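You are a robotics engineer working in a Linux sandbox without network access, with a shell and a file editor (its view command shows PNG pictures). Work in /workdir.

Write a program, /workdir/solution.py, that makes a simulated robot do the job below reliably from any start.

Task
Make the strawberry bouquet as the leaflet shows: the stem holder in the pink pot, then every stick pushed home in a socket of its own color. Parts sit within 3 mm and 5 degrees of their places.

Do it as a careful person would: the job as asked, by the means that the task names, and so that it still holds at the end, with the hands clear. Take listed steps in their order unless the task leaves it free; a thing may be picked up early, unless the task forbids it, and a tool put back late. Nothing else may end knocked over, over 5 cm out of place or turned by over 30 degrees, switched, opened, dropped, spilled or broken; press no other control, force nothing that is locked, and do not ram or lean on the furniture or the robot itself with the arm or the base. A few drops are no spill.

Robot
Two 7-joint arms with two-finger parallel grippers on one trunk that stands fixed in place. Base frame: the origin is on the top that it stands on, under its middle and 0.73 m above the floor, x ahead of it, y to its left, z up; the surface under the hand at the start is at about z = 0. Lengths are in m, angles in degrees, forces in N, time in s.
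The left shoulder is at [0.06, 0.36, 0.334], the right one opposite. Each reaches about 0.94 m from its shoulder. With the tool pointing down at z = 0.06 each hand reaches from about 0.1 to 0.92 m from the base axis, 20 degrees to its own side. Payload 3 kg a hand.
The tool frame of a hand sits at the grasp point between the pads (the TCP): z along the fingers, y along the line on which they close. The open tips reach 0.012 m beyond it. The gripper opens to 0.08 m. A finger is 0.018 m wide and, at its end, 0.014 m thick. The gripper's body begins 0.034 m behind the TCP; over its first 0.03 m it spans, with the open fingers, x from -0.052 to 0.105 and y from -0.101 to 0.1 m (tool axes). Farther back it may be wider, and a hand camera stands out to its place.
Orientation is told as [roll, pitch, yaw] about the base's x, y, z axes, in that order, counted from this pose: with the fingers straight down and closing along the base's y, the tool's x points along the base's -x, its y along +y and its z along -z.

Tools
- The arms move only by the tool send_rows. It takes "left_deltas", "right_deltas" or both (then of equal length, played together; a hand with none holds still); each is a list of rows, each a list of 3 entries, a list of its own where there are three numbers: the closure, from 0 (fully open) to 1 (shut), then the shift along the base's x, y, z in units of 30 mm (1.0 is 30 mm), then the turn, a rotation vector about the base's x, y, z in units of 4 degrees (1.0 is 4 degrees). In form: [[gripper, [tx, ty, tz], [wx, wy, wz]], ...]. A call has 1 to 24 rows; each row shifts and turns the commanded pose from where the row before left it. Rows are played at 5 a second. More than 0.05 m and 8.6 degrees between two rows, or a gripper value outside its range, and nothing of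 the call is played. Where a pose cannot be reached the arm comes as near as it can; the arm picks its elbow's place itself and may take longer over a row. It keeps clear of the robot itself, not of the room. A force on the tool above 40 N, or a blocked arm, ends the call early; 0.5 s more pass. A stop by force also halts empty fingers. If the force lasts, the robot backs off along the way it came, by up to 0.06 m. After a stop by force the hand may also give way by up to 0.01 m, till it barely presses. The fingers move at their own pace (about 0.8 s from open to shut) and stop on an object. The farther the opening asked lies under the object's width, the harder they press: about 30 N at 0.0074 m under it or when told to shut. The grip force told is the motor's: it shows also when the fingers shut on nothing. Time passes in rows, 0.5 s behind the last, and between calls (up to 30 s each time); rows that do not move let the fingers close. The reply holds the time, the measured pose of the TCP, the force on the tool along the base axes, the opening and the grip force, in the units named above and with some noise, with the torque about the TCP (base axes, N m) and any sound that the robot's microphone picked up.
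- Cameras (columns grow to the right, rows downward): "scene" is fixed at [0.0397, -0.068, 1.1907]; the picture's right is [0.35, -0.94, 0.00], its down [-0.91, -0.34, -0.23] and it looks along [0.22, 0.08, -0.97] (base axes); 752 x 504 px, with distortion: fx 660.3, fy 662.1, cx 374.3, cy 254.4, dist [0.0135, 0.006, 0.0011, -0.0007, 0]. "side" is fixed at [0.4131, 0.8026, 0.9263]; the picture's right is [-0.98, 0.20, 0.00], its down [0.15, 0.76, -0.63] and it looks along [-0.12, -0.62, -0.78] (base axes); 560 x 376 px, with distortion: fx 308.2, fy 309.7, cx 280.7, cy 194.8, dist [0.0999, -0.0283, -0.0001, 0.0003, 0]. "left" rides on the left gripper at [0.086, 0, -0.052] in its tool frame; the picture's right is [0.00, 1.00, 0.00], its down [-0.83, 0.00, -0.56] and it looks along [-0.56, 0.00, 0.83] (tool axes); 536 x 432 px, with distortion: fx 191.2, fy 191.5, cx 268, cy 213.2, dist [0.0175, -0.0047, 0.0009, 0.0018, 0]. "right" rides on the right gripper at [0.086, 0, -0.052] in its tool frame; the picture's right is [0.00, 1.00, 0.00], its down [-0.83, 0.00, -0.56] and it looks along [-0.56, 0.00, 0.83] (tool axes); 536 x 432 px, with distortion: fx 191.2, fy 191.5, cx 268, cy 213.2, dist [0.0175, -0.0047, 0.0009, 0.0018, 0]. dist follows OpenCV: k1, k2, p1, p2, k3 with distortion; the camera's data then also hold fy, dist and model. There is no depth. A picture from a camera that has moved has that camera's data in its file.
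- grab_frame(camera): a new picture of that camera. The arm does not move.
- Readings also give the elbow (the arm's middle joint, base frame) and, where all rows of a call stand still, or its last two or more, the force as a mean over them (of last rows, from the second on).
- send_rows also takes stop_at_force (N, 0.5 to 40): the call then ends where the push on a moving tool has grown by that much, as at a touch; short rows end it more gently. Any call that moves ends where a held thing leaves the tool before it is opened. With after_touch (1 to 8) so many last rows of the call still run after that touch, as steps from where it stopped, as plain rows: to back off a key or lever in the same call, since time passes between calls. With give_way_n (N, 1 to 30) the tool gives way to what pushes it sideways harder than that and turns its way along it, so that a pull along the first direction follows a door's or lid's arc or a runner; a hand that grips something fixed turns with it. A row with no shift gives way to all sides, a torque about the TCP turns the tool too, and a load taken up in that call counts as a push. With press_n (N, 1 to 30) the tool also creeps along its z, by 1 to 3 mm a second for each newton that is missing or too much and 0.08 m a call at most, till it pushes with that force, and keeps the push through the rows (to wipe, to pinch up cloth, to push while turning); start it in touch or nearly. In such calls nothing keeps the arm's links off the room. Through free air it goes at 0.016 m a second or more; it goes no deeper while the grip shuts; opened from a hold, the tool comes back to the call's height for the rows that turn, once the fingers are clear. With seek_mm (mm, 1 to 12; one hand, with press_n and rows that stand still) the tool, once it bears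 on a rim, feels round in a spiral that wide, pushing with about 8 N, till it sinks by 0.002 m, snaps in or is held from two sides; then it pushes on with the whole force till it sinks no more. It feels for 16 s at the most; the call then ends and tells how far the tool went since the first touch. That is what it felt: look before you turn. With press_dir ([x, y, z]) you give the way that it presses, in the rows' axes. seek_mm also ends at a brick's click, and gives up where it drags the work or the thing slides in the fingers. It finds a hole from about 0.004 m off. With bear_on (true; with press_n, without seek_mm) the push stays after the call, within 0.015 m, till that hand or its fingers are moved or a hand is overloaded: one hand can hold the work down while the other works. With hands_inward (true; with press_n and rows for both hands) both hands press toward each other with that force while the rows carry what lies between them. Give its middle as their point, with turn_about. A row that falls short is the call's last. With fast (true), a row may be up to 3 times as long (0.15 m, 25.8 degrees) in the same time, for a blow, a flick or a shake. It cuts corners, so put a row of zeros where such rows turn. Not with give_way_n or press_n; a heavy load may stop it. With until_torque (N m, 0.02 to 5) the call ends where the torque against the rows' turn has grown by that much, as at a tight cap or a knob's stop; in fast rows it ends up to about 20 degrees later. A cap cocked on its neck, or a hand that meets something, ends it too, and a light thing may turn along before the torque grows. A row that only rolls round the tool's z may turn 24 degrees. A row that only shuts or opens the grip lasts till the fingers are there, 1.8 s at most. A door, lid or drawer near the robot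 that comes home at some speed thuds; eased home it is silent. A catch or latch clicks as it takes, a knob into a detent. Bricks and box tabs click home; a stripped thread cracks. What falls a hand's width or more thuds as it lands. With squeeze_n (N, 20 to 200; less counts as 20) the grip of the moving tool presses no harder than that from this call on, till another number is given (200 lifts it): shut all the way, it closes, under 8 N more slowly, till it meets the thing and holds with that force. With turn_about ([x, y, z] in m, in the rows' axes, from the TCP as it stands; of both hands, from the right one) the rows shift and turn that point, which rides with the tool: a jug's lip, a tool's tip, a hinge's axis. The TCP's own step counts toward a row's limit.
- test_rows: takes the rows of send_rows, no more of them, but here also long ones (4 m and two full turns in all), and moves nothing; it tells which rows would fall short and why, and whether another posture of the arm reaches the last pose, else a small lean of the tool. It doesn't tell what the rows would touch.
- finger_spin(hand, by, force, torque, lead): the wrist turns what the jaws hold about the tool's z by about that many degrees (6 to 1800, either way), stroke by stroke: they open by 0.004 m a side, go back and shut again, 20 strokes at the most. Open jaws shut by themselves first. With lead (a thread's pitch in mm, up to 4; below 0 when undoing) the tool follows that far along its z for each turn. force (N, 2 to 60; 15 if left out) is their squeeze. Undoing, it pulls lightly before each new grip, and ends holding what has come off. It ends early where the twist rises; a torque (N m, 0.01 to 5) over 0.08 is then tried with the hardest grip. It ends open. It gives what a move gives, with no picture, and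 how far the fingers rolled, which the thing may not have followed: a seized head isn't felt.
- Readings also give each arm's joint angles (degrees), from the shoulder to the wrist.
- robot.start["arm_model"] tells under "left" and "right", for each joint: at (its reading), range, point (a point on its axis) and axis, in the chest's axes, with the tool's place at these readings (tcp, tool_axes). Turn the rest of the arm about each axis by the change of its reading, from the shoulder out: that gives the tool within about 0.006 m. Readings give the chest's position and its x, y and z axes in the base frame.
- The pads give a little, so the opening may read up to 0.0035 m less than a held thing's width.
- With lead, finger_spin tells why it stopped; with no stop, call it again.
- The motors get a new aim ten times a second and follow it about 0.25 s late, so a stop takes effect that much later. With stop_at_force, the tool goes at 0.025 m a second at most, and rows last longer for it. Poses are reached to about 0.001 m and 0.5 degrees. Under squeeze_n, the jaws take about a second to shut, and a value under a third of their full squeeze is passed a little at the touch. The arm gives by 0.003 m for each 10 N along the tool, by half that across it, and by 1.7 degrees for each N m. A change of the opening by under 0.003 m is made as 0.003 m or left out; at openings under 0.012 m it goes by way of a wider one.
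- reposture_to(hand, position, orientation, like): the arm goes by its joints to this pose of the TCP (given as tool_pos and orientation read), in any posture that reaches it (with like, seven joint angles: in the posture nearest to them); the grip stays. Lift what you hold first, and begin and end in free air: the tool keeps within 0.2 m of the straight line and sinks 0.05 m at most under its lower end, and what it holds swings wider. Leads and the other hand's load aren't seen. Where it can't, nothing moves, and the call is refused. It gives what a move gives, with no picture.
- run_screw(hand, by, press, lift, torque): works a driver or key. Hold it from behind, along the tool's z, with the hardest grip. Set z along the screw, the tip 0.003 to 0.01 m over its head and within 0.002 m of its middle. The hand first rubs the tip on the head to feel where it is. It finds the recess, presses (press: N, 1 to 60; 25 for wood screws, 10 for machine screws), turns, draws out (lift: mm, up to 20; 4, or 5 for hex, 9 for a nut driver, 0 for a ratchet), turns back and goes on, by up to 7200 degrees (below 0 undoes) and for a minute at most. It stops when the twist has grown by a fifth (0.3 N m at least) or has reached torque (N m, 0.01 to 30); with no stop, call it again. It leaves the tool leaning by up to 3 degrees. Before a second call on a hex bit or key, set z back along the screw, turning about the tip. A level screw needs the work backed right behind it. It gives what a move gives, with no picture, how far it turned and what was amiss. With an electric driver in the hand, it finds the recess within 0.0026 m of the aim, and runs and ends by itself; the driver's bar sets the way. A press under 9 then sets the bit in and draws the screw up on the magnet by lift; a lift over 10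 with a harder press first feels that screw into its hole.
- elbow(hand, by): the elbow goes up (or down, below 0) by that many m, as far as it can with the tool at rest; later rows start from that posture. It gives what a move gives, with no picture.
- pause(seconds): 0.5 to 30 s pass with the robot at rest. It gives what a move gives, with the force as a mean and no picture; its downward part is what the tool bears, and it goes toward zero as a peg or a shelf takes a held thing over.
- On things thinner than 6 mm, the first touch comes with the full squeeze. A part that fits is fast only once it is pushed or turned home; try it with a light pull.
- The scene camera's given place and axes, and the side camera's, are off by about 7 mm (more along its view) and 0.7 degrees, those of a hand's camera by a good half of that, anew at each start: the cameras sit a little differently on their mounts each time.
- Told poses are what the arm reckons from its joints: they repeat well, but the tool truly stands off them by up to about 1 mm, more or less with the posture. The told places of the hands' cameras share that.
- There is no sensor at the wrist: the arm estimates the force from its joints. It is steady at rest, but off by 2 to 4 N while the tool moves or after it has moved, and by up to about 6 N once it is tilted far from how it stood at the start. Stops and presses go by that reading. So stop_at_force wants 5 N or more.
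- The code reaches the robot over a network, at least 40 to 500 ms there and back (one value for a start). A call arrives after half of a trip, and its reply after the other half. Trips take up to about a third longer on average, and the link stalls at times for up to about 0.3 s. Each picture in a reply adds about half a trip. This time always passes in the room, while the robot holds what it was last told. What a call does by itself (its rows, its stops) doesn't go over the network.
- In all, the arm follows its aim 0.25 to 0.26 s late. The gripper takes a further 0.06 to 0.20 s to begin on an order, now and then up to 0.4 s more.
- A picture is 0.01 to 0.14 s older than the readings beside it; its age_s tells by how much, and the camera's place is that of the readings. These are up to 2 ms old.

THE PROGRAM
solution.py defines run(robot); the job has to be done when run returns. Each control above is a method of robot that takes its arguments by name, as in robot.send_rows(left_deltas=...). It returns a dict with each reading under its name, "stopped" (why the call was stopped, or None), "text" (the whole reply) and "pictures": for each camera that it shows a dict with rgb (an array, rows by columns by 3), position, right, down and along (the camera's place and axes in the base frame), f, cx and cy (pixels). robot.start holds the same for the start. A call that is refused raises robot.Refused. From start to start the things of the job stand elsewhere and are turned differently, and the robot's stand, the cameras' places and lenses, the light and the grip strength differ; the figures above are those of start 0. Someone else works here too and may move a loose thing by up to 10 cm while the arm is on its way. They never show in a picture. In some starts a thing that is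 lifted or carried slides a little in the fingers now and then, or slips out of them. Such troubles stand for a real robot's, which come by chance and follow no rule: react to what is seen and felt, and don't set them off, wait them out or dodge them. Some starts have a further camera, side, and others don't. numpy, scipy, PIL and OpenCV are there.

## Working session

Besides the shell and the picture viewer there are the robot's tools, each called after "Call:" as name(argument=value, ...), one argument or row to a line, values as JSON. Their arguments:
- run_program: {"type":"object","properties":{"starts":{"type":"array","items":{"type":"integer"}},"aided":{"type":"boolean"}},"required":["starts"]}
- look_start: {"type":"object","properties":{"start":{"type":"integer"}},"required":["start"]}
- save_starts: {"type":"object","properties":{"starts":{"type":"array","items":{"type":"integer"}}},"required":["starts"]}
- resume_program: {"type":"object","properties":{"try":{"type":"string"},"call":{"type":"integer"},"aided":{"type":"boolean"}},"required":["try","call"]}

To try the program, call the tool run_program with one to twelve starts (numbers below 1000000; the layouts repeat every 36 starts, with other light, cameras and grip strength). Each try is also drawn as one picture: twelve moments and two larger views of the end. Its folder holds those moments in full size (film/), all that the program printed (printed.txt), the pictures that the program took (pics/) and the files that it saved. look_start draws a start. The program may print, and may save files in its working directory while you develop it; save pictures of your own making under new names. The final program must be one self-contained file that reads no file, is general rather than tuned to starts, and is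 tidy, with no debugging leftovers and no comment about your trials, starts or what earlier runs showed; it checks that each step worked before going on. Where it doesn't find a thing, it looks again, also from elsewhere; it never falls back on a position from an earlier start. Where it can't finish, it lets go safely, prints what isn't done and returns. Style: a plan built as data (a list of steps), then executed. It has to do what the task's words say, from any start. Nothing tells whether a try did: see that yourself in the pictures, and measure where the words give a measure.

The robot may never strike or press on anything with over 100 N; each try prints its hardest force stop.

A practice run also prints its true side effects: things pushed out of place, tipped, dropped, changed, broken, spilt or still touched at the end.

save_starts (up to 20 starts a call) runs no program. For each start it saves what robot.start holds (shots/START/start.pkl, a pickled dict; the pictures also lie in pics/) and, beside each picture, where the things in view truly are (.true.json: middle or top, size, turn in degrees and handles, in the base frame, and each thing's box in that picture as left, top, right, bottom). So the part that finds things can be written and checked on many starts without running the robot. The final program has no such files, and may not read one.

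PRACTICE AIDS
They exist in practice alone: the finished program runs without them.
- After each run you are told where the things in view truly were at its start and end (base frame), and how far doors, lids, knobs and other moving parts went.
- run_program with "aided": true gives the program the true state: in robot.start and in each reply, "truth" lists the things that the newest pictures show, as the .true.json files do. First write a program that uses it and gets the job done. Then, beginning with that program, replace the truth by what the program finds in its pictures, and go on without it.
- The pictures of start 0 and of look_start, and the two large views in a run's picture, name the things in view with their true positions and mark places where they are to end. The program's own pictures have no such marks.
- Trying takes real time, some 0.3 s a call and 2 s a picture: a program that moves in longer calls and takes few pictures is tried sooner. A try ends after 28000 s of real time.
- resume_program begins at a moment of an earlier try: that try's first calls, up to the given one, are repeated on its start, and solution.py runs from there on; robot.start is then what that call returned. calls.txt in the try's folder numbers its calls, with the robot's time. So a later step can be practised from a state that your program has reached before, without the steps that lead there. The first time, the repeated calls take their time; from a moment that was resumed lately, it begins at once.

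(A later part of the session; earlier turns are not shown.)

Call:
run_program(
  starts=[253,254,256,257,258,261,262,275,277,280],
)

```text
start 253: the program ran to its end; ended at 1207 s after 704 calls; force stops 0; side effects: none; picture: runs/042_start253/film.png
truly, at the start (base frame, m): pink pot middle [0.256, -0.033, 0.038], turned 61.0 degrees; stem holder middle [0.452, 0.095, 0.028], turned -87.0 degrees; gold strawberry skewer middle [0.329, -0.289, 0.077], turned 121.0 degrees; white strawberry skewer middle [0.329, -0.179, 0.026], turned 161.0 degrees; white strawberry skewer middle [0.2, -0.252, 0.022], turned 11.0 degrees; white strawberry skewer middle [0.272, -0.351, 0.077], turned -60.0 degrees; white strawberry skewer middle [0.226, -0.165, 0.022], turned -51.0 degrees; pink strawberry skewer middle [0.27, 0.329, 0.063], turned -114.0 degrees; pink strawberry skewer middle [0.272, 0.271, 0.063], turned -98.0 degrees; pink strawberry skewer middle [0.27, 0.211, 0.063], turned 148.0 degrees; pink strawberry skewer middle [0.236, 0.103, 0.021], turned 89.0 degrees; pink strawberry skewer middle [0.33, 0.331, 0.063], turned 131.0 degrees; pink strawberry skewer middle [0.489, 0.296, 0.023], turned -11.0 degrees; pink strawberry skewer middle [0.33, 0.211, 0.063], turned -84.0 degrees; pink strawberry skewer middle [0.36, 0.1, 0.023], turned -54.0 degrees; chocolate heart pick middle [0.331, -0.348, 0.084], turned 92.0 degrees
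truly, at the end (base frame, m): pink pot middle [0.256, -0.033, 0.038], turned 61.0 degrees; stem holder middle [0.255, -0.033, 0.078], turned 126.0 degrees; gold strawberry skewer middle [0.256, -0.03, 0.15], turned -23.0 degrees; white strawberry skewer middle [0.249, -0.074, 0.124], turned -102.0 degrees; white strawberry skewer middle [0.296, -0.039, 0.124], turned -119.0 degrees; white strawberry skewer middle [0.214, -0.027, 0.124], turned -71.0 degrees; white strawberry skewer middle [0.261, 0.008, 0.124], turned 87.0 degrees; pink strawberry skewer middle [0.315, -0.069, 0.106], turned -134.0 degrees; pink strawberry skewer middle [0.323, -0.016, 0.106], turned 13.0 degrees; pink strawberry skewer middle [0.291, 0.027, 0.106], turned -1.0 degrees; pink strawberry skewer middle [0.187, -0.049, 0.106], turned -91.0 degrees; pink strawberry skewer middle [0.238, 0.035, 0.106], turned -144.0 degrees; pink strawberry skewer middle [0.271, -0.101, 0.106], turned 6.0 degrees; pink strawberry skewer middle [0.195, 0.003, 0.106], turned -5.0 degrees; pink strawberry skewer middle [0.218, -0.093, 0.106], turned -67.0 degrees; chocolate heart pick middle [0.302, 0.002, 0.129], turned 128.0 degrees
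fingers.
Another way is needed: the stick has slid in the fingers.
Another way is needed: the stick has slid in the fingers.
Another way is needed: the stick has slid in the fingers.
Another way is needed: the stick has slid in the fingers.
Another way is needed: the stick has turned in the fingers.
t 1207 cpu 117 calls 704 pics 169 mem 250

start 254: the program ran to its end; ended at 1485 s after 829 calls; force stops 0; side effects: none; picture: runs/042_start254/film.png
truly, at the start (base frame, m): pink pot middle [0.286, -0.135, 0.038], turned -77.0 degrees; stem holder middle [0.443, 0.029, 0.028], turned -100.0 degrees; gold strawberry skewer middle [0.329, -0.39, 0.077], turned 121.0 degrees; white strawberry skewer middle [0.201, -0.353, 0.022], turned 20.0 degrees; white strawberry skewer middle [0.306, -0.259, 0.022], turned 144.0 degrees; white strawberry skewer middle [0.272, -0.451, 0.077], turned -60.0 degrees; white strawberry skewer middle [0.36, -0.279, 0.022], turned 134.0 degrees; pink strawberry skewer middle [0.468, 0.35, 0.012], turned -57.0 degrees; pink strawberry skewer middle [0.27, 0.169, 0.063], turned -98.0 degrees; pink strawberry skewer middle [0.244, 0.071, 0.056], turned 86.0 degrees; pink strawberry skewer middle [0.389, 0.083, 0.012], turned -3.0 degrees; pink strawberry skewer middle [0.408, 0.281, 0.026], turned -79.0 degrees; pink strawberry skewer middle [0.381, 0.166, 0.019], turned -175.0 degrees; pink strawberry skewer middle [0.27, -0.002, 0.019], turned 64.0 degrees; pink strawberry skewer middle [0.33, 0.05, 0.063], turned -115.0 degrees; chocolate heart pick middle [0.331, -0.448, 0.084], turned 92.0 degrees
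truly, at the end (base frame, m): pink pot middle [0.317, -0.103, 0.038], turned -79.0 degrees; stem holder middle [0.316, -0.102, 0.078], turned 91.0 degrees; gold strawberry skewer middle [0.319, -0.101, 0.15], turned -35.0 degrees; white strawberry skewer middle [0.345, -0.072, 0.124], turned -120.0 degrees; white strawberry skewer middle [0.286, -0.073, 0.124], turned 167.0 degrees; white strawberry skewer middle [0.346, -0.131, 0.124], turned 24.0 degrees; white strawberry skewer middle [0.288, -0.132, 0.124], turned -122.0 degrees; pink strawberry skewer middle [0.344, -0.166, 0.106], turned -84.0 degrees; pink strawberry skewer middle [0.251, -0.077, 0.106], turned 35.0 degrees; pink strawberry skewer middle [0.252, -0.131, 0.106], turned 45.0 degrees; pink strawberry skewer middle [0.382, -0.128, 0.106], turned 90.0 degrees; pink strawberry skewer middle [0.291, -0.168, 0.106], turned 30.0 degrees; pink strawberry skewer middle [0.381, -0.074, 0.106], turned 146.0 degrees; pink strawberry skewer middle [0.341, -0.037, 0.106], turned -39.0 degrees; pink strawberry skewer middle [0.288, -0.038, 0.106], turned -135.0 degrees; chocolate heart pick middle [0.317, -0.161, 0.129], turned -179.0 degrees
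).
Another way is needed: the left hand was held up (refused: out of reach).
Another way is needed: the left hand was held up (refused: it found no way there; nothing moved).
Setback: the stick is not seen standing in its socket.
Another way is needed: the stick cannot be made out between the hands.
t 1485 cpu 161 calls 827 pics 195 mem 255

start 256: the program ran to its end; ended at 1429 s after 791 calls; force stops 0; side effects: none; picture: runs/042_start256/film.png
truly, at the start (base frame, m): pink pot middle [0.334, -0.039, 0.038], turned -96.0 degrees; stem holder middle [0.449, 0.11, 0.028], turned -90.0 degrees; gold strawberry skewer middle [0.158, -0.108, 0.02], turned -107.0 degrees; white strawberry skewer middle [0.332, -0.118, 0.029], turned 12.0 degrees; white strawberry skewer middle [0.252, -0.285, 0.061], turned 120.0 degrees; white strawberry skewer middle [0.272, -0.351, 0.077], turned -60.0 degrees; white strawberry skewer middle [0.37, -0.156, 0.022], turned -75.0 degrees; pink strawberry skewer middle [0.261, 0.338, 0.063], turned -112.0 degrees; pink strawberry skewer middle [0.265, 0.28, 0.063], turned -96.0 degrees; pink strawberry skewer middle [0.267, 0.218, 0.063], turned 149.0 degrees; pink strawberry skewer middle [0.157, 0.018, 0.023], turned -83.0 degrees; pink strawberry skewer middle [0.353, 0.374, 0.023], turned -131.0 degrees; pink strawberry skewer middle [0.374, 0.242, 0.02], turned -6.0 degrees; pink strawberry skewer middle [0.325, 0.222, 0.063], turned -82.0 degrees; pink strawberry skewer middle [0.315, 0.109, 0.026], turned -96.0 degrees; chocolate heart pick middle [0.33, -0.348, 0.084], turned 92.0 degrees
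truly, at the end (base frame, m): pink pot middle [0.334, -0.039, 0.038], turned -96.0 degrees; stem holder middle [0.333, -0.04, 0.078], turned 119.0 degrees; gold strawberry skewer middle [0.335, -0.039, 0.15], turned 84.0 degrees; white strawberry skewer middle [0.373, -0.051, 0.124], turned -67.0 degrees; white strawberry skewer middle [0.322, -0.08, 0.124], turned 93.0 degrees; white strawberry skewer middle [0.293, -0.028, 0.124], turned -134.0 degrees; white strawberry skewer middle [0.345, 0.0, 0.124], turned -163.0 degrees; pink strawberry skewer middle [0.376, 0.015, 0.106], turned -34.0 degrees; pink strawberry skewer middle [0.388, -0.083, 0.106], turned -20.0 degrees; pink strawberry skewer middle [0.278, 0.004, 0.106], turned -11.0 degrees; pink strawberry skewer middle [0.289, -0.094, 0.106], turned -37.0 degrees; pink strawberry skewer middle [0.263, -0.047, 0.106], turned -99.0 degrees; pink strawberry skewer middle [0.325, 0.03, 0.106], turned 47.0 degrees; pink strawberry skewer middle [0.402, -0.031, 0.106], turned -88.0 degrees; pink strawberry skewer middle [0.341, -0.109, 0.106], turned 14.0 degrees; chocolate heart pick middle [0.385, -0.011, 0.129], turned 119.0 degrees
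 socket.
Another way is needed: the stick has turned in the fingers.
Another way is needed: the stick has slid in the fingers.
Another way is needed: the stick has slid in the fingers.
Another way is needed: the stick has slid in the fingers.
Another way is needed: the stick has slid in the fingers.
t 1429 cpu 144 calls 791 pics 208 mem 258

start 257: the program ran to its end; ended at 1359 s after 725 calls; force stops 0; side effects: none; picture: runs/042_start257/film.png
truly, at the start (base frame, m): pink pot middle [0.322, -0.152, 0.038], turned -4.0 degrees; stem holder middle [0.445, 0.068, 0.028], turned 1.0 degrees; gold strawberry skewer middle [0.329, -0.389, 0.077], turned 121.0 degrees; white strawberry skewer middle [0.261, -0.29, 0.044], turned -120.0 degrees; white strawberry skewer middle [0.227, -0.363, 0.022], turned -150.0 degrees; white strawberry skewer middle [0.27, -0.449, 0.077], turned -60.0 degrees; white strawberry skewer middle [0.329, -0.328, 0.077], turned 124.0 degrees; pink strawberry skewer middle [0.255, 0.238, 0.063], turned -112.0 degrees; pink strawberry skewer middle [0.259, 0.18, 0.063], turned -96.0 degrees; pink strawberry skewer middle [0.259, 0.119, 0.063], turned 149.0 degrees; pink strawberry skewer middle [0.26, 0.057, 0.063], turned -4.0 degrees; pink strawberry skewer middle [0.317, 0.239, 0.063], turned 133.0 degrees; pink strawberry skewer middle [0.543, 0.271, 0.023], turned 173.0 degrees; pink strawberry skewer middle [0.27, -0.034, 0.023], turned -112.0 degrees; pink strawberry skewer middle [0.481, 0.198, 0.026], turned 139.0 degrees; chocolate heart pick middle [0.333, -0.229, 0.006], turned -80.0 degrees
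truly, at the end (base frame, m): pink pot middle [0.359, -0.128, 0.038], turned -5.0 degrees; stem holder middle [0.359, -0.128, 0.078], turned -46.0 degrees; gold strawberry skewer middle [0.357, -0.126, 0.15], turned 106.0 degrees; white strawberry skewer middle [0.4, -0.128, 0.124], turned -138.0 degrees; white strawberry skewer middle [0.358, -0.17, 0.124], turned 106.0 degrees; white strawberry skewer middle [0.359, -0.087, 0.124], turned 20.0 degrees; white strawberry skewer middle [0.318, -0.127, 0.124], turned -176.0 degrees; pink strawberry skewer middle [0.424, -0.156, 0.106], turned 128.0 degrees; pink strawberry skewer middle [0.386, -0.064, 0.106], turned -29.0 degrees; pink strawberry skewer middle [0.332, -0.193, 0.106], turned 106.0 degrees; pink strawberry skewer middle [0.294, -0.154, 0.106], turned -63.0 degrees; pink strawberry skewer middle [0.424, -0.102, 0.106], turned 109.0 degrees; pink strawberry skewer middle [0.333, -0.063, 0.106], turned -177.0 degrees; pink strawberry skewer middle [0.385, -0.193, 0.106], turned -25.0 degrees; pink strawberry skewer middle [0.294, -0.1, 0.106], turned -97.0 degrees; chocolate heart pick middle [0.401, -0.087, 0.129], turned 133.0 degrees
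en the hands.
Another way is needed: the stick has slid in the fingers.
Another way is needed: the stick has slid in the fingers.
Another way is needed: the stick has slid in the fingers.
Another way is needed: the stick has slid in the fingers.
Setback: the stick is not seen standing in its socket.
t 1359 cpu 118 calls 722 pics 173 mem 250

start 258: the program ran to its end; ended at 1486 s after 703 calls; force stops 0; side effects: none; picture: runs/042_start258/film.png
truly, at the start (base frame, m): pink pot middle [0.324, -0.036, 0.038], turned -85.0 degrees; stem holder middle [0.449, 0.11, 0.028], turned -90.0 degrees; gold strawberry skewer middle [0.329, -0.29, 0.077], turned 121.0 degrees; white strawberry skewer middle [0.204, -0.163, 0.022], turned -25.0 degrees; white strawberry skewer middle [0.27, -0.291, 0.077], turned 18.0 degrees; white strawberry skewer middle [0.272, -0.351, 0.077], turned -60.0 degrees; white strawberry skewer middle [0.351, -0.177, 0.026], turned 159.0 degrees; pink strawberry skewer middle [0.272, 0.331, 0.063], turned -114.0 degrees; pink strawberry skewer middle [0.272, 0.271, 0.063], turned -98.0 degrees; pink strawberry skewer middle [0.272, 0.209, 0.063], turned 148.0 degrees; pink strawberry skewer middle [0.271, 0.149, 0.063], turned -6.0 degrees; pink strawberry skewer middle [0.332, 0.329, 0.063], turned 131.0 degrees; pink strawberry skewer middle [0.396, 0.219, 0.023], turned 9.0 degrees; pink strawberry skewer middle [0.355, 0.083, 0.019], turned 145.0 degrees; pink strawberry skewer middle [0.296, 0.061, 0.023], turned -47.0 degrees; chocolate heart pick middle [0.217, -0.209, 0.006], turned -3.0 degrees
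truly, at the end (base frame, m): pink pot middle [0.324, -0.036, 0.038], turned -85.0 degrees; stem holder middle [0.323, -0.036, 0.078], turned 165.0 degrees; gold strawberry skewer middle [0.325, -0.034, 0.15], turned 120.0 degrees; white strawberry skewer middle [0.303, 0.0, 0.124], turned 79.0 degrees; white strawberry skewer middle [0.344, -0.072, 0.124], turned -73.0 degrees; white strawberry skewer middle [0.288, -0.057, 0.124], turned 168.0 degrees; white strawberry skewer middle [0.36, -0.016, 0.124], turned -145.0 degrees; pink strawberry skewer middle [0.314, 0.033, 0.106], turned -7.0 degrees; pink strawberry skewer middle [0.366, 0.019, 0.106], turned 51.0 degrees; pink strawberry skewer middle [0.254, -0.046, 0.106], turned 30.0 degrees; pink strawberry skewer middle [0.28, -0.091, 0.106], turned -99.0 degrees; pink strawberry skewer middle [0.393, -0.027, 0.106], turned 132.0 degrees; pink strawberry skewer middle [0.268, 0.007, 0.106], turned -122.0 degrees; pink strawberry skewer middle [0.379, -0.079, 0.106], turned 62.0 degrees; pink strawberry skewer middle [0.333, -0.105, 0.106], turned 169.0 degrees; chocolate heart pick middle [0.339, 0.021, 0.129], turned -17.0 degrees
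e fingers.
Another way is needed: the stick has slid in the fingers.
Another way is needed: the stick has slid in the fingers.
Another way is needed: the stick has slid in the fingers.
Another way is needed: the stick has slid in the fingers.
Another way is needed: the stick has slid in the fingers.
t 1486 cpu 141 calls 703 pics 176 mem 249

start 261: the program ran to its end; ended at 1292 s after 735 calls; force stops 0; side effects: none; picture: runs/042_start261/film.png
truly, at the start (base frame, m): pink pot middle [0.252, 0.106, 0.038], turned -153.0 degrees; stem holder middle [0.445, 0.188, 0.028], turned -101.0 degrees; gold strawberry skewer middle [0.33, 0.051, 0.015], turned -14.0 degrees; white strawberry skewer middle [0.184, -0.055, 0.022], turned -51.0 degrees; white strawberry skewer middle [0.188, -0.161, 0.022], turned 11.0 degrees; white strawberry skewer middle [0.408, -0.087, 0.027], turned 91.0 degrees; white strawberry skewer middle [0.33, -0.129, 0.077], turned 124.0 degrees; pink strawberry skewer middle [0.272, 0.431, 0.063], turned -114.0 degrees; pink strawberry skewer middle [0.272, 0.371, 0.063], turned -98.0 degrees; pink strawberry skewer middle [0.272, 0.309, 0.063], turned 148.0 degrees; pink strawberry skewer middle [0.272, 0.249, 0.063], turned -6.0 degrees; pink strawberry skewer middle [0.33, 0.476, 0.023], turned -91.0 degrees; pink strawberry skewer middle [0.383, 0.335, 0.023], turned 161.0 degrees; pink strawberry skewer middle [0.33, 0.311, 0.063], turned -84.0 degrees; pink strawberry skewer middle [0.332, 0.251, 0.063], turned -115.0 degrees; chocolate heart pick middle [0.331, -0.251, 0.084], turned 92.0 degrees
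truly, at the end (base frame, m): pink pot middle [0.273, 0.067, 0.038], turned -152.0 degrees; stem holder middle [0.273, 0.066, 0.078], turned -134.0 degrees; gold strawberry skewer middle [0.276, 0.065, 0.15], turned -55.0 degrees; white strawberry skewer middle [0.272, 0.108, 0.124], turned 69.0 degrees; white strawberry skewer middle [0.231, 0.065, 0.124], turned -173.0 degrees; white strawberry skewer middle [0.314, 0.067, 0.124], turned -50.0 degrees; white strawberry skewer middle [0.274, 0.025, 0.124], turned -85.0 degrees; pink strawberry skewer middle [0.248, 0.001, 0.106], turned 110.0 degrees; pink strawberry skewer middle [0.336, 0.095, 0.106], turned -79.0 degrees; pink strawberry skewer middle [0.298, 0.132, 0.106], turned -86.0 degrees; pink strawberry skewer middle [0.209, 0.037, 0.106], turned 70.0 degrees; pink strawberry skewer middle [0.338, 0.041, 0.106], turned -79.0 degrees; pink strawberry skewer middle [0.301, 0.002, 0.106], turned -39.0 degrees; pink strawberry skewer middle [0.208, 0.091, 0.106], turned 87.0 degrees; pink strawberry skewer middle [0.245, 0.13, 0.106], turned -152.0 degrees; chocolate heart pick middle [0.232, 0.023, 0.129], turned 134.0 degrees
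e fingers.
Another way is needed: the stick cannot be made out between the hands.
Another way is needed: the stick cannot be made out between the hands.
Another way is needed: the stick has turned in the fingers.
Another way is needed: the stick has turned in the fingers.
Setback: a thing has moved.
t 1292 cpu 129 calls 734 pics 183 mem 259

start 262: the program ran to its end; ended at 1583 s after 836 calls; force stops 0; side effects: none; picture: runs/042_start262/film.png
truly, at the start (base frame, m): pink pot middle [0.269, -0.072, 0.038], turned 1.0 degrees; stem holder middle [0.449, 0.11, 0.028], turned -90.0 degrees; gold strawberry skewer middle [0.334, -0.287, 0.077], turned 118.0 degrees; white strawberry skewer middle [0.278, -0.221, 0.077], turned 167.0 degrees; white strawberry skewer middle [0.175, -0.259, 0.014], turned -23.0 degrees; white strawberry skewer middle [0.201, -0.18, 0.022], turned 161.0 degrees; white strawberry skewer middle [0.333, -0.162, 0.022], turned -65.0 degrees; pink strawberry skewer middle [0.27, 0.33, 0.063], turned -114.0 degrees; pink strawberry skewer middle [0.272, 0.271, 0.063], turned -98.0 degrees; pink strawberry skewer middle [0.272, 0.209, 0.063], turned 148.0 degrees; pink strawberry skewer middle [0.334, 0.068, 0.023], turned -137.0 degrees; pink strawberry skewer middle [0.332, 0.329, 0.063], turned 131.0 degrees; pink strawberry skewer middle [0.52, 0.369, 0.022], turned -85.0 degrees; pink strawberry skewer middle [0.226, 0.056, 0.023], turned 63.0 degrees; pink strawberry skewer middle [0.33, 0.15, 0.063], turned -115.0 degrees; chocolate heart pick middle [0.333, -0.344, 0.084], turned 89.0 degrees
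truly, at the end (base frame, m): pink pot middle [0.285, -0.045, 0.038], turned 1.0 degrees; stem holder middle [0.285, -0.045, 0.078], turned -135.0 degrees; gold strawberry skewer middle [0.286, -0.048, 0.15], turned -6.0 degrees; white strawberry skewer middle [0.244, -0.046, 0.124], turned 63.0 degrees; white strawberry skewer middle [0.327, -0.045, 0.124], turned 40.0 degrees; white strawberry skewer middle [0.285, -0.004, 0.124], turned -102.0 degrees; white strawberry skewer middle [0.286, -0.087, 0.124], turned 175.0 degrees; pink strawberry skewer middle [0.35, -0.018, 0.106], turned -82.0 degrees; pink strawberry skewer middle [0.35, -0.072, 0.106], turned 2.0 degrees; pink strawberry skewer middle [0.221, -0.019, 0.106], turned 78.0 degrees; pink strawberry skewer middle [0.221, -0.072, 0.106], turned -139.0 degrees; pink strawberry skewer middle [0.312, -0.11, 0.106], turned 25.0 degrees; pink strawberry skewer middle [0.312, 0.02, 0.106], turned -122.0 degrees; pink strawberry skewer middle [0.258, 0.02, 0.106], turned -109.0 degrees; pink strawberry skewer middle [0.259, -0.11, 0.106], turned -142.0 degrees; chocolate heart pick middle [0.327, -0.004, 0.129], turned 135.0 degrees
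ch).
Another way is needed: the stick has turned in the fingers.
Another way is needed: the stick has turned in the fingers.
Another way is needed: the stick has slid in the fingers.
Another way is needed: the stick has slid in the fingers.
Another way is needed: the stick has turned in the fingers.
t 1583 cpu 151 calls 817 pics 202 mem 255

start 275: the program ran to its end; ended at 1680 s after 930 calls; force stops 0; side effects: none; picture: runs/042_start275/film.png
truly, at the start (base frame, m): pink pot middle [0.311, -0.148, 0.038], turned -179.0 degrees; stem holder middle [0.44, 0.002, 0.028], turned -91.0 degrees; gold strawberry skewer middle [0.329, -0.39, 0.077], turned 121.0 degrees; white strawberry skewer middle [0.27, -0.33, 0.077], turned 175.0 degrees; white strawberry skewer middle [0.27, -0.391, 0.077], turned 18.0 degrees; white strawberry skewer middle [0.272, -0.451, 0.077], turned -60.0 degrees; white strawberry skewer middle [0.32, -0.264, 0.022], turned -51.0 degrees; pink strawberry skewer middle [0.211, 0.411, 0.023], turned 90.0 degrees; pink strawberry skewer middle [0.272, 0.171, 0.063], turned -98.0 degrees; pink strawberry skewer middle [0.27, 0.112, 0.063], turned 142.0 degrees; pink strawberry skewer middle [0.246, 0.056, 0.053], turned 120.0 degrees; pink strawberry skewer middle [0.446, 0.255, 0.02], turned 27.0 degrees; pink strawberry skewer middle [0.398, 0.107, 0.023], turned -8.0 degrees; pink strawberry skewer middle [0.252, -0.029, 0.026], turned 30.0 degrees; pink strawberry skewer middle [0.318, 0.041, 0.053], turned 148.0 degrees; chocolate heart pick middle [0.202, -0.277, 0.006], turned -168.0 degrees
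truly, at the end (base frame, m): pink pot middle [0.349, -0.126, 0.038], turned -179.0 degrees; stem holder middle [0.348, -0.126, 0.078], turned 91.0 degrees; gold strawberry skewer middle [0.35, -0.124, 0.15], turned 78.0 degrees; white strawberry skewer middle [0.319, -0.156, 0.124], turned 154.0 degrees; white strawberry skewer middle [0.377, -0.155, 0.124], turned -18.0 degrees; white strawberry skewer middle [0.377, -0.096, 0.124], turned 23.0 degrees; white strawberry skewer middle [0.318, -0.097, 0.124], turned 140.0 degrees; pink strawberry skewer middle [0.375, -0.19, 0.106], turned 49.0 degrees; pink strawberry skewer middle [0.413, -0.151, 0.106], turned 166.0 degrees; pink strawberry skewer middle [0.412, -0.098, 0.106], turned 145.0 degrees; pink strawberry skewer middle [0.322, -0.19, 0.106], turned -49.0 degrees; pink strawberry skewer middle [0.283, -0.1, 0.106], turned 40.0 degrees; pink strawberry skewer middle [0.32, -0.061, 0.106], turned -142.0 degrees; pink strawberry skewer middle [0.374, -0.06, 0.106], turned -167.0 degrees; pink strawberry skewer middle [0.283, -0.153, 0.106], turned -67.0 degrees; chocolate heart pick middle [0.347, -0.067, 0.129], turned -155.0 degrees

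Another way is needed: the right hand was held up (refused: out of reach).
Another way is needed: the right hand was held up (refused: out of reach).
Another way is needed: the right hand was held up (refused: out of reach).
Another way is needed: the right hand was held up (refused: out of reach).
t 1680 cpu 176 calls 928 pics 217 mem 252

start 277: the program ran to its end; ended at 1674 s after 945 calls; force stops 0; side effects: none; picture: runs/042_start277/film.png
truly, at the start (base frame, m): pink pot middle [0.304, -0.123, 0.038], turned -96.0 degrees; stem holder middle [0.448, -0.022, 0.028], turned -89.0 degrees; gold strawberry skewer middle [0.269, -0.224, 0.02], turned -85.0 degrees; white strawberry skewer middle [0.21, -0.268, 0.031], turned 73.0 degrees; white strawberry skewer middle [0.291, -0.256, 0.026], turned -86.0 degrees; white strawberry skewer middle [0.272, -0.451, 0.077], turned -60.0 degrees; white strawberry skewer middle [0.503, -0.094, 0.019], turned 4.0 degrees; pink strawberry skewer middle [0.262, 0.236, 0.063], turned -112.0 degrees; pink strawberry skewer middle [0.265, 0.178, 0.063], turned -96.0 degrees; pink strawberry skewer middle [0.259, -0.018, 0.023], turned -90.0 degrees; pink strawberry skewer middle [0.267, 0.055, 0.063], turned -4.0 degrees; pink strawberry skewer middle [0.322, 0.239, 0.063], turned 133.0 degrees; pink strawberry skewer middle [0.446, 0.146, 0.023], turned 144.0 degrees; pink strawberry skewer middle [0.325, 0.119, 0.063], turned -82.0 degrees; pink strawberry skewer middle [0.327, 0.058, 0.063], turned -113.0 degrees; chocolate heart pick middle [0.331, -0.448, 0.084], turned 92.0 degrees
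truly, at the end (base frame, m): pink pot middle [0.342, -0.1, 0.038], turned -97.0 degrees; stem holder middle [0.342, -0.099, 0.078], turned 45.0 degrees; gold strawberry skewer middle [0.344, -0.099, 0.15], turned 40.0 degrees; white strawberry skewer middle [0.341, -0.14, 0.124], turned 53.0 degrees; white strawberry skewer middle [0.342, -0.058, 0.124], turned -168.0 degrees; white strawberry skewer middle [0.383, -0.099, 0.124], turned 9.0 degrees; white strawberry skewer middle [0.3, -0.099, 0.124], turned 176.0 degrees; pink strawberry skewer middle [0.277, -0.072, 0.106], turned -16.0 degrees; pink strawberry skewer middle [0.407, -0.072, 0.106], turned 176.0 degrees; pink strawberry skewer middle [0.367, -0.164, 0.106], turned -63.0 degrees; pink strawberry skewer middle [0.314, -0.163, 0.106], turned 120.0 degrees; pink strawberry skewer middle [0.316, -0.034, 0.106], turned -159.0 degrees; pink strawberry skewer middle [0.369, -0.034, 0.106], turned 152.0 degrees; pink strawberry skewer middle [0.406, -0.126, 0.106], turned -147.0 degrees; pink strawberry skewer middle [0.277, -0.125, 0.106], turned 19.0 degrees; chocolate heart pick middle [0.3, -0.057, 0.129], turned -136.0 degrees
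fingers.
Another way is needed: the stick has slid in the fingers.
Another way is needed: the stick has slid in the fingers.
Another way is needed: the stick has slid in the fingers.
Another way is needed: the stick has slid in the fingers.
Another way is needed: the stick has turned in the fingers.
t 1674 cpu 198 calls 940 pics 228 mem 300

start 280: the program ran to its end; ended at 1533 s after 892 calls; force stops 0; side effects: none; picture: runs/042_start280/film.png
truly, at the start (base frame, m): pink pot middle [0.272, -0.133, 0.038], turned -144.0 degrees; stem holder middle [0.443, -0.033, 0.028], turned 169.0 degrees; gold strawberry skewer middle [0.212, -0.383, 0.02], turned 172.0 degrees; white strawberry skewer middle [0.27, -0.33, 0.077], turned 175.0 degrees; white strawberry skewer middle [0.27, -0.391, 0.077], turned 18.0 degrees; white strawberry skewer middle [0.272, -0.451, 0.077], turned -60.0 degrees; white strawberry skewer middle [0.306, -0.246, 0.022], turned -64.0 degrees; pink strawberry skewer middle [0.144, 0.197, 0.026], turned 144.0 degrees; pink strawberry skewer middle [0.272, 0.172, 0.063], turned -100.0 degrees; pink strawberry skewer middle [0.301, 0.1, 0.059], turned -170.0 degrees; pink strawberry skewer middle [0.27, 0.049, 0.063], turned -6.0 degrees; pink strawberry skewer middle [0.523, 0.465, 0.012], turned -17.0 degrees; pink strawberry skewer middle [0.33, 0.169, 0.063], turned -129.0 degrees; pink strawberry skewer middle [0.332, 0.111, 0.063], turned -83.0 degrees; pink strawberry skewer middle [0.318, 0.002, 0.023], turned 91.0 degrees; chocolate heart pick middle [0.214, -0.271, 0.006], turned 152.0 degrees
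truly, at the end (base frame, m): pink pot middle [0.303, -0.101, 0.038], turned -146.0 degrees; stem holder middle [0.302, -0.1, 0.078], turned 90.0 degrees; gold strawberry skewer middle [0.302, -0.103, 0.15], turned 174.0 degrees; white strawberry skewer middle [0.332, -0.129, 0.124], turned 107.0 degrees; white strawberry skewer middle [0.331, -0.07, 0.124], turned 18.0 degrees; white strawberry skewer middle [0.273, -0.071, 0.124], turned 72.0 degrees; white strawberry skewer middle [0.273, -0.129, 0.124], turned 73.0 degrees; pink strawberry skewer middle [0.329, -0.035, 0.106], turned -154.0 degrees; pink strawberry skewer middle [0.275, -0.035, 0.106], turned -13.0 degrees; pink strawberry skewer middle [0.238, -0.126, 0.106], turned -87.0 degrees; pink strawberry skewer middle [0.367, -0.126, 0.106], turned -92.0 degrees; pink strawberry skewer middle [0.367, -0.073, 0.106], turned 49.0 degrees; pink strawberry skewer middle [0.237, -0.073, 0.106], turned 4.0 degrees; pink strawberry skewer middle [0.276, -0.164, 0.106], turned -123.0 degrees; pink strawberry skewer middle [0.329, -0.164, 0.106], turned -134.0 degrees; chocolate heart pick middle [0.361, -0.1, 0.129], turned 92.0 degrees
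 in the fingers.
Another way is needed: the stick has slid in the fingers.
Another way is needed: the stick has slid in the fingers.
Another way is needed: the stick has slid in the fingers.
Another way is needed: the stick finds no bottom.
Another way is needed: the stick has turned in the fingers.
t 1533 cpu 155 calls 887 pics 213 mem 256
```

```bash
cd /workdir && ls && ls runs | tail -30 && cat build.sh && wc -l src/* solution.py
```

```text
__pycache__
backup
base_ex.py
build.sh
data
dev
ex1.py
ex2.py
ex3.py
ex_common.py
fit1.py
fit2.py
kin.py
lib0.py
mont.py
pics
rect.py
runs
shots
solution.py
src
start0
v
036_start200
036_start202
036_start209
037_start199
038_start228
038_start232
038_start233
038_start234
038_start237
038_start240
038_start242
038_start243
038_start246
038_start247
039_start13
039_start193
040_start13
040_start193
041_start246
041_start66
042_start253
042_start254
042_start256
042_start257
042_start258
042_start261
042_start262
042_start275
042_start277
042_start280
cd /workdir; cat src/*.py $@ > solution.py; python3 -m py_compile solution.py && wc -l solution.py
   160 src/a_geom.py
   174 src/b_arm.py
   186 src/c_things.py
   336 src/d_view.py
   288 src/e_find.py
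   240 src/f_motion.py
   250 src/g_work.py
   557 src/h_plan.py
   447 src/i_job.py
  2779 solution.py
  5417 total
```

```bash
cd /workdir && for d in runs/042*; do echo $d; ls $d | head -20; done | head -60
```

```text
runs/042_start253
calls.txt
film
film.png
log.txt
pics
printed.txt
rec.pkl
solution.py
runs/042_start254
calls.txt
film
film.png
log.txt
pics
printed.txt
rec.pkl
solution.py
runs/042_start256
calls.txt
film
film.png
log.txt
pics
printed.txt
rec.pkl
solution.py
runs/042_start257
calls.txt
film
film.png
log.txt
pics
printed.txt
rec.pkl
solution.py
runs/042_start258
calls.txt
film
film.png
log.txt
pics
printed.txt
rec.pkl
solution.py
runs/042_start261
calls.txt
film
film.png
log.txt
pics
printed.txt
rec.pkl
solution.py
runs/042_start262
calls.txt
film
film.png
log.txt
pics
```

```bash
cd /workdir && for d in runs/042*; do echo "== $d: lost=$(grep -c 'lost its load' $d/log.txt) calls=$(wc -l < $d/calls.txt)"; cat $d/printed.txt | head -8; tail -1 $d/calls.txt | cut -c1-150; done
```

```text
== runs/042_start253: lost=0 calls=704
fingers.
Another way is needed: the stick has slid in the fingers.
Another way is needed: the stick has slid in the fingers.
Another way is needed: the stick has slid in the fingers.
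Another way is needed: the stick has slid in the fingers.
Another way is needed: the stick has turned in the fingers.
t 1207 cpu 117 calls 704 pics 169 mem 250
704 1207.3 s reposture_to
== runs/042_start254: lost=0 calls=827
).
Another way is needed: the left hand was held up (refused: out of reach).
Another way is needed: the left hand was held up (refused: it found no way there; nothing moved).
Setback: the stick is not seen standing in its socket.
Another way is needed: the stick cannot be made out between the hands.
t 1485 cpu 161 calls 827 pics 195 mem 255
827 1484.9 s reposture_to
== runs/042_start256: lost=0 calls=791
 socket.
Another way is needed: the stick has turned in the fingers.
Another way is needed: the stick has slid in the fingers.
Another way is needed: the stick has slid in the fingers.
Another way is needed: the stick has slid in the fingers.
Another way is needed: the stick has slid in the fingers.
t 1429 cpu 144 calls 791 pics 208 mem 258
791 1428.6 s reposture_to
== runs/042_start257: lost=0 calls=722
en the hands.
Another way is needed: the stick has slid in the fingers.
Another way is needed: the stick has slid in the fingers.
Another way is needed: the stick has slid in the fingers.
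Another way is needed: the stick has slid in the fingers.
Setback: the stick is not seen standing in its socket.
t 1359 cpu 118 calls 722 pics 173 mem 250
722 1359.1 s reposture_to
== runs/042_start258: lost=0 calls=703
e fingers.
Another way is needed: the stick has slid in the fingers.
Another way is needed: the stick has slid in the fingers.
Another way is needed: the stick has slid in the fingers.
Another way is needed: the stick has slid in the fingers.
Another way is needed: the stick has slid in the fingers.
t 1486 cpu 141 calls 703 pics 176 mem 249
703 1486.2 s reposture_to
== runs/042_start261: lost=0 calls=734
e fingers.
Another way is needed: the stick cannot be made out between the hands.
Another way is needed: the stick cannot be made out between the hands.
Another way is needed: the stick has turned in the fingers.
Another way is needed: the stick has turned in the fingers.
Setback: a thing has moved.
t 1292 cpu 129 calls 734 pics 183 mem 259
734 1291.8 s reposture_to
== runs/042_start262: lost=0 calls=817
ch).
Another way is needed: the stick has turned in the fingers.
Another way is needed: the stick has turned in the fingers.
Another way is needed: the stick has slid in the fingers.
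Another way is needed: the stick has slid in the fingers.
Another way is needed: the stick has turned in the fingers.
t 1583 cpu 151 calls 817 pics 202 mem 255
817 1583.2 s reposture_to
== runs/042_start275: lost=0 calls=928

Another way is needed: the right hand was held up (refused: out of reach).
Another way is needed: the right hand was held up (refused: out of reach).
Another way is needed: the right hand was held up (refused: out of reach).
Another way is needed: the right hand was held up (refused: out of reach).
t 1680 cpu 176 calls 928 pics 217 mem 252
928 1679.8 s reposture_to
== runs/042_start277: lost=1 calls=940
fingers.
Another way is needed: the stick has slid in the fingers.
Another way is needed: the stick has slid in the fingers.
Another way is needed: the stick has slid in the fingers.
Another way is needed: the stick has slid in the fingers.
Another way is needed: the stick has turned in the fingers.
t 1674 cpu 198 calls 940 pics 228 mem 300
940 1673.7 s reposture_to
== runs/042_start280: lost=0 calls=887
 in the fingers.
Another way is needed: the stick has slid in the fingers.
Another way is needed: the stick has slid in the fingers.
Another way is needed: the stick has slid in the fingers.
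Another way is needed: the stick finds no bottom.
Another way is needed: the stick has turned in the fingers.
t 1533 cpu 155 calls 887 pics 213 mem 256
887 1532.8 s reposture_to
```

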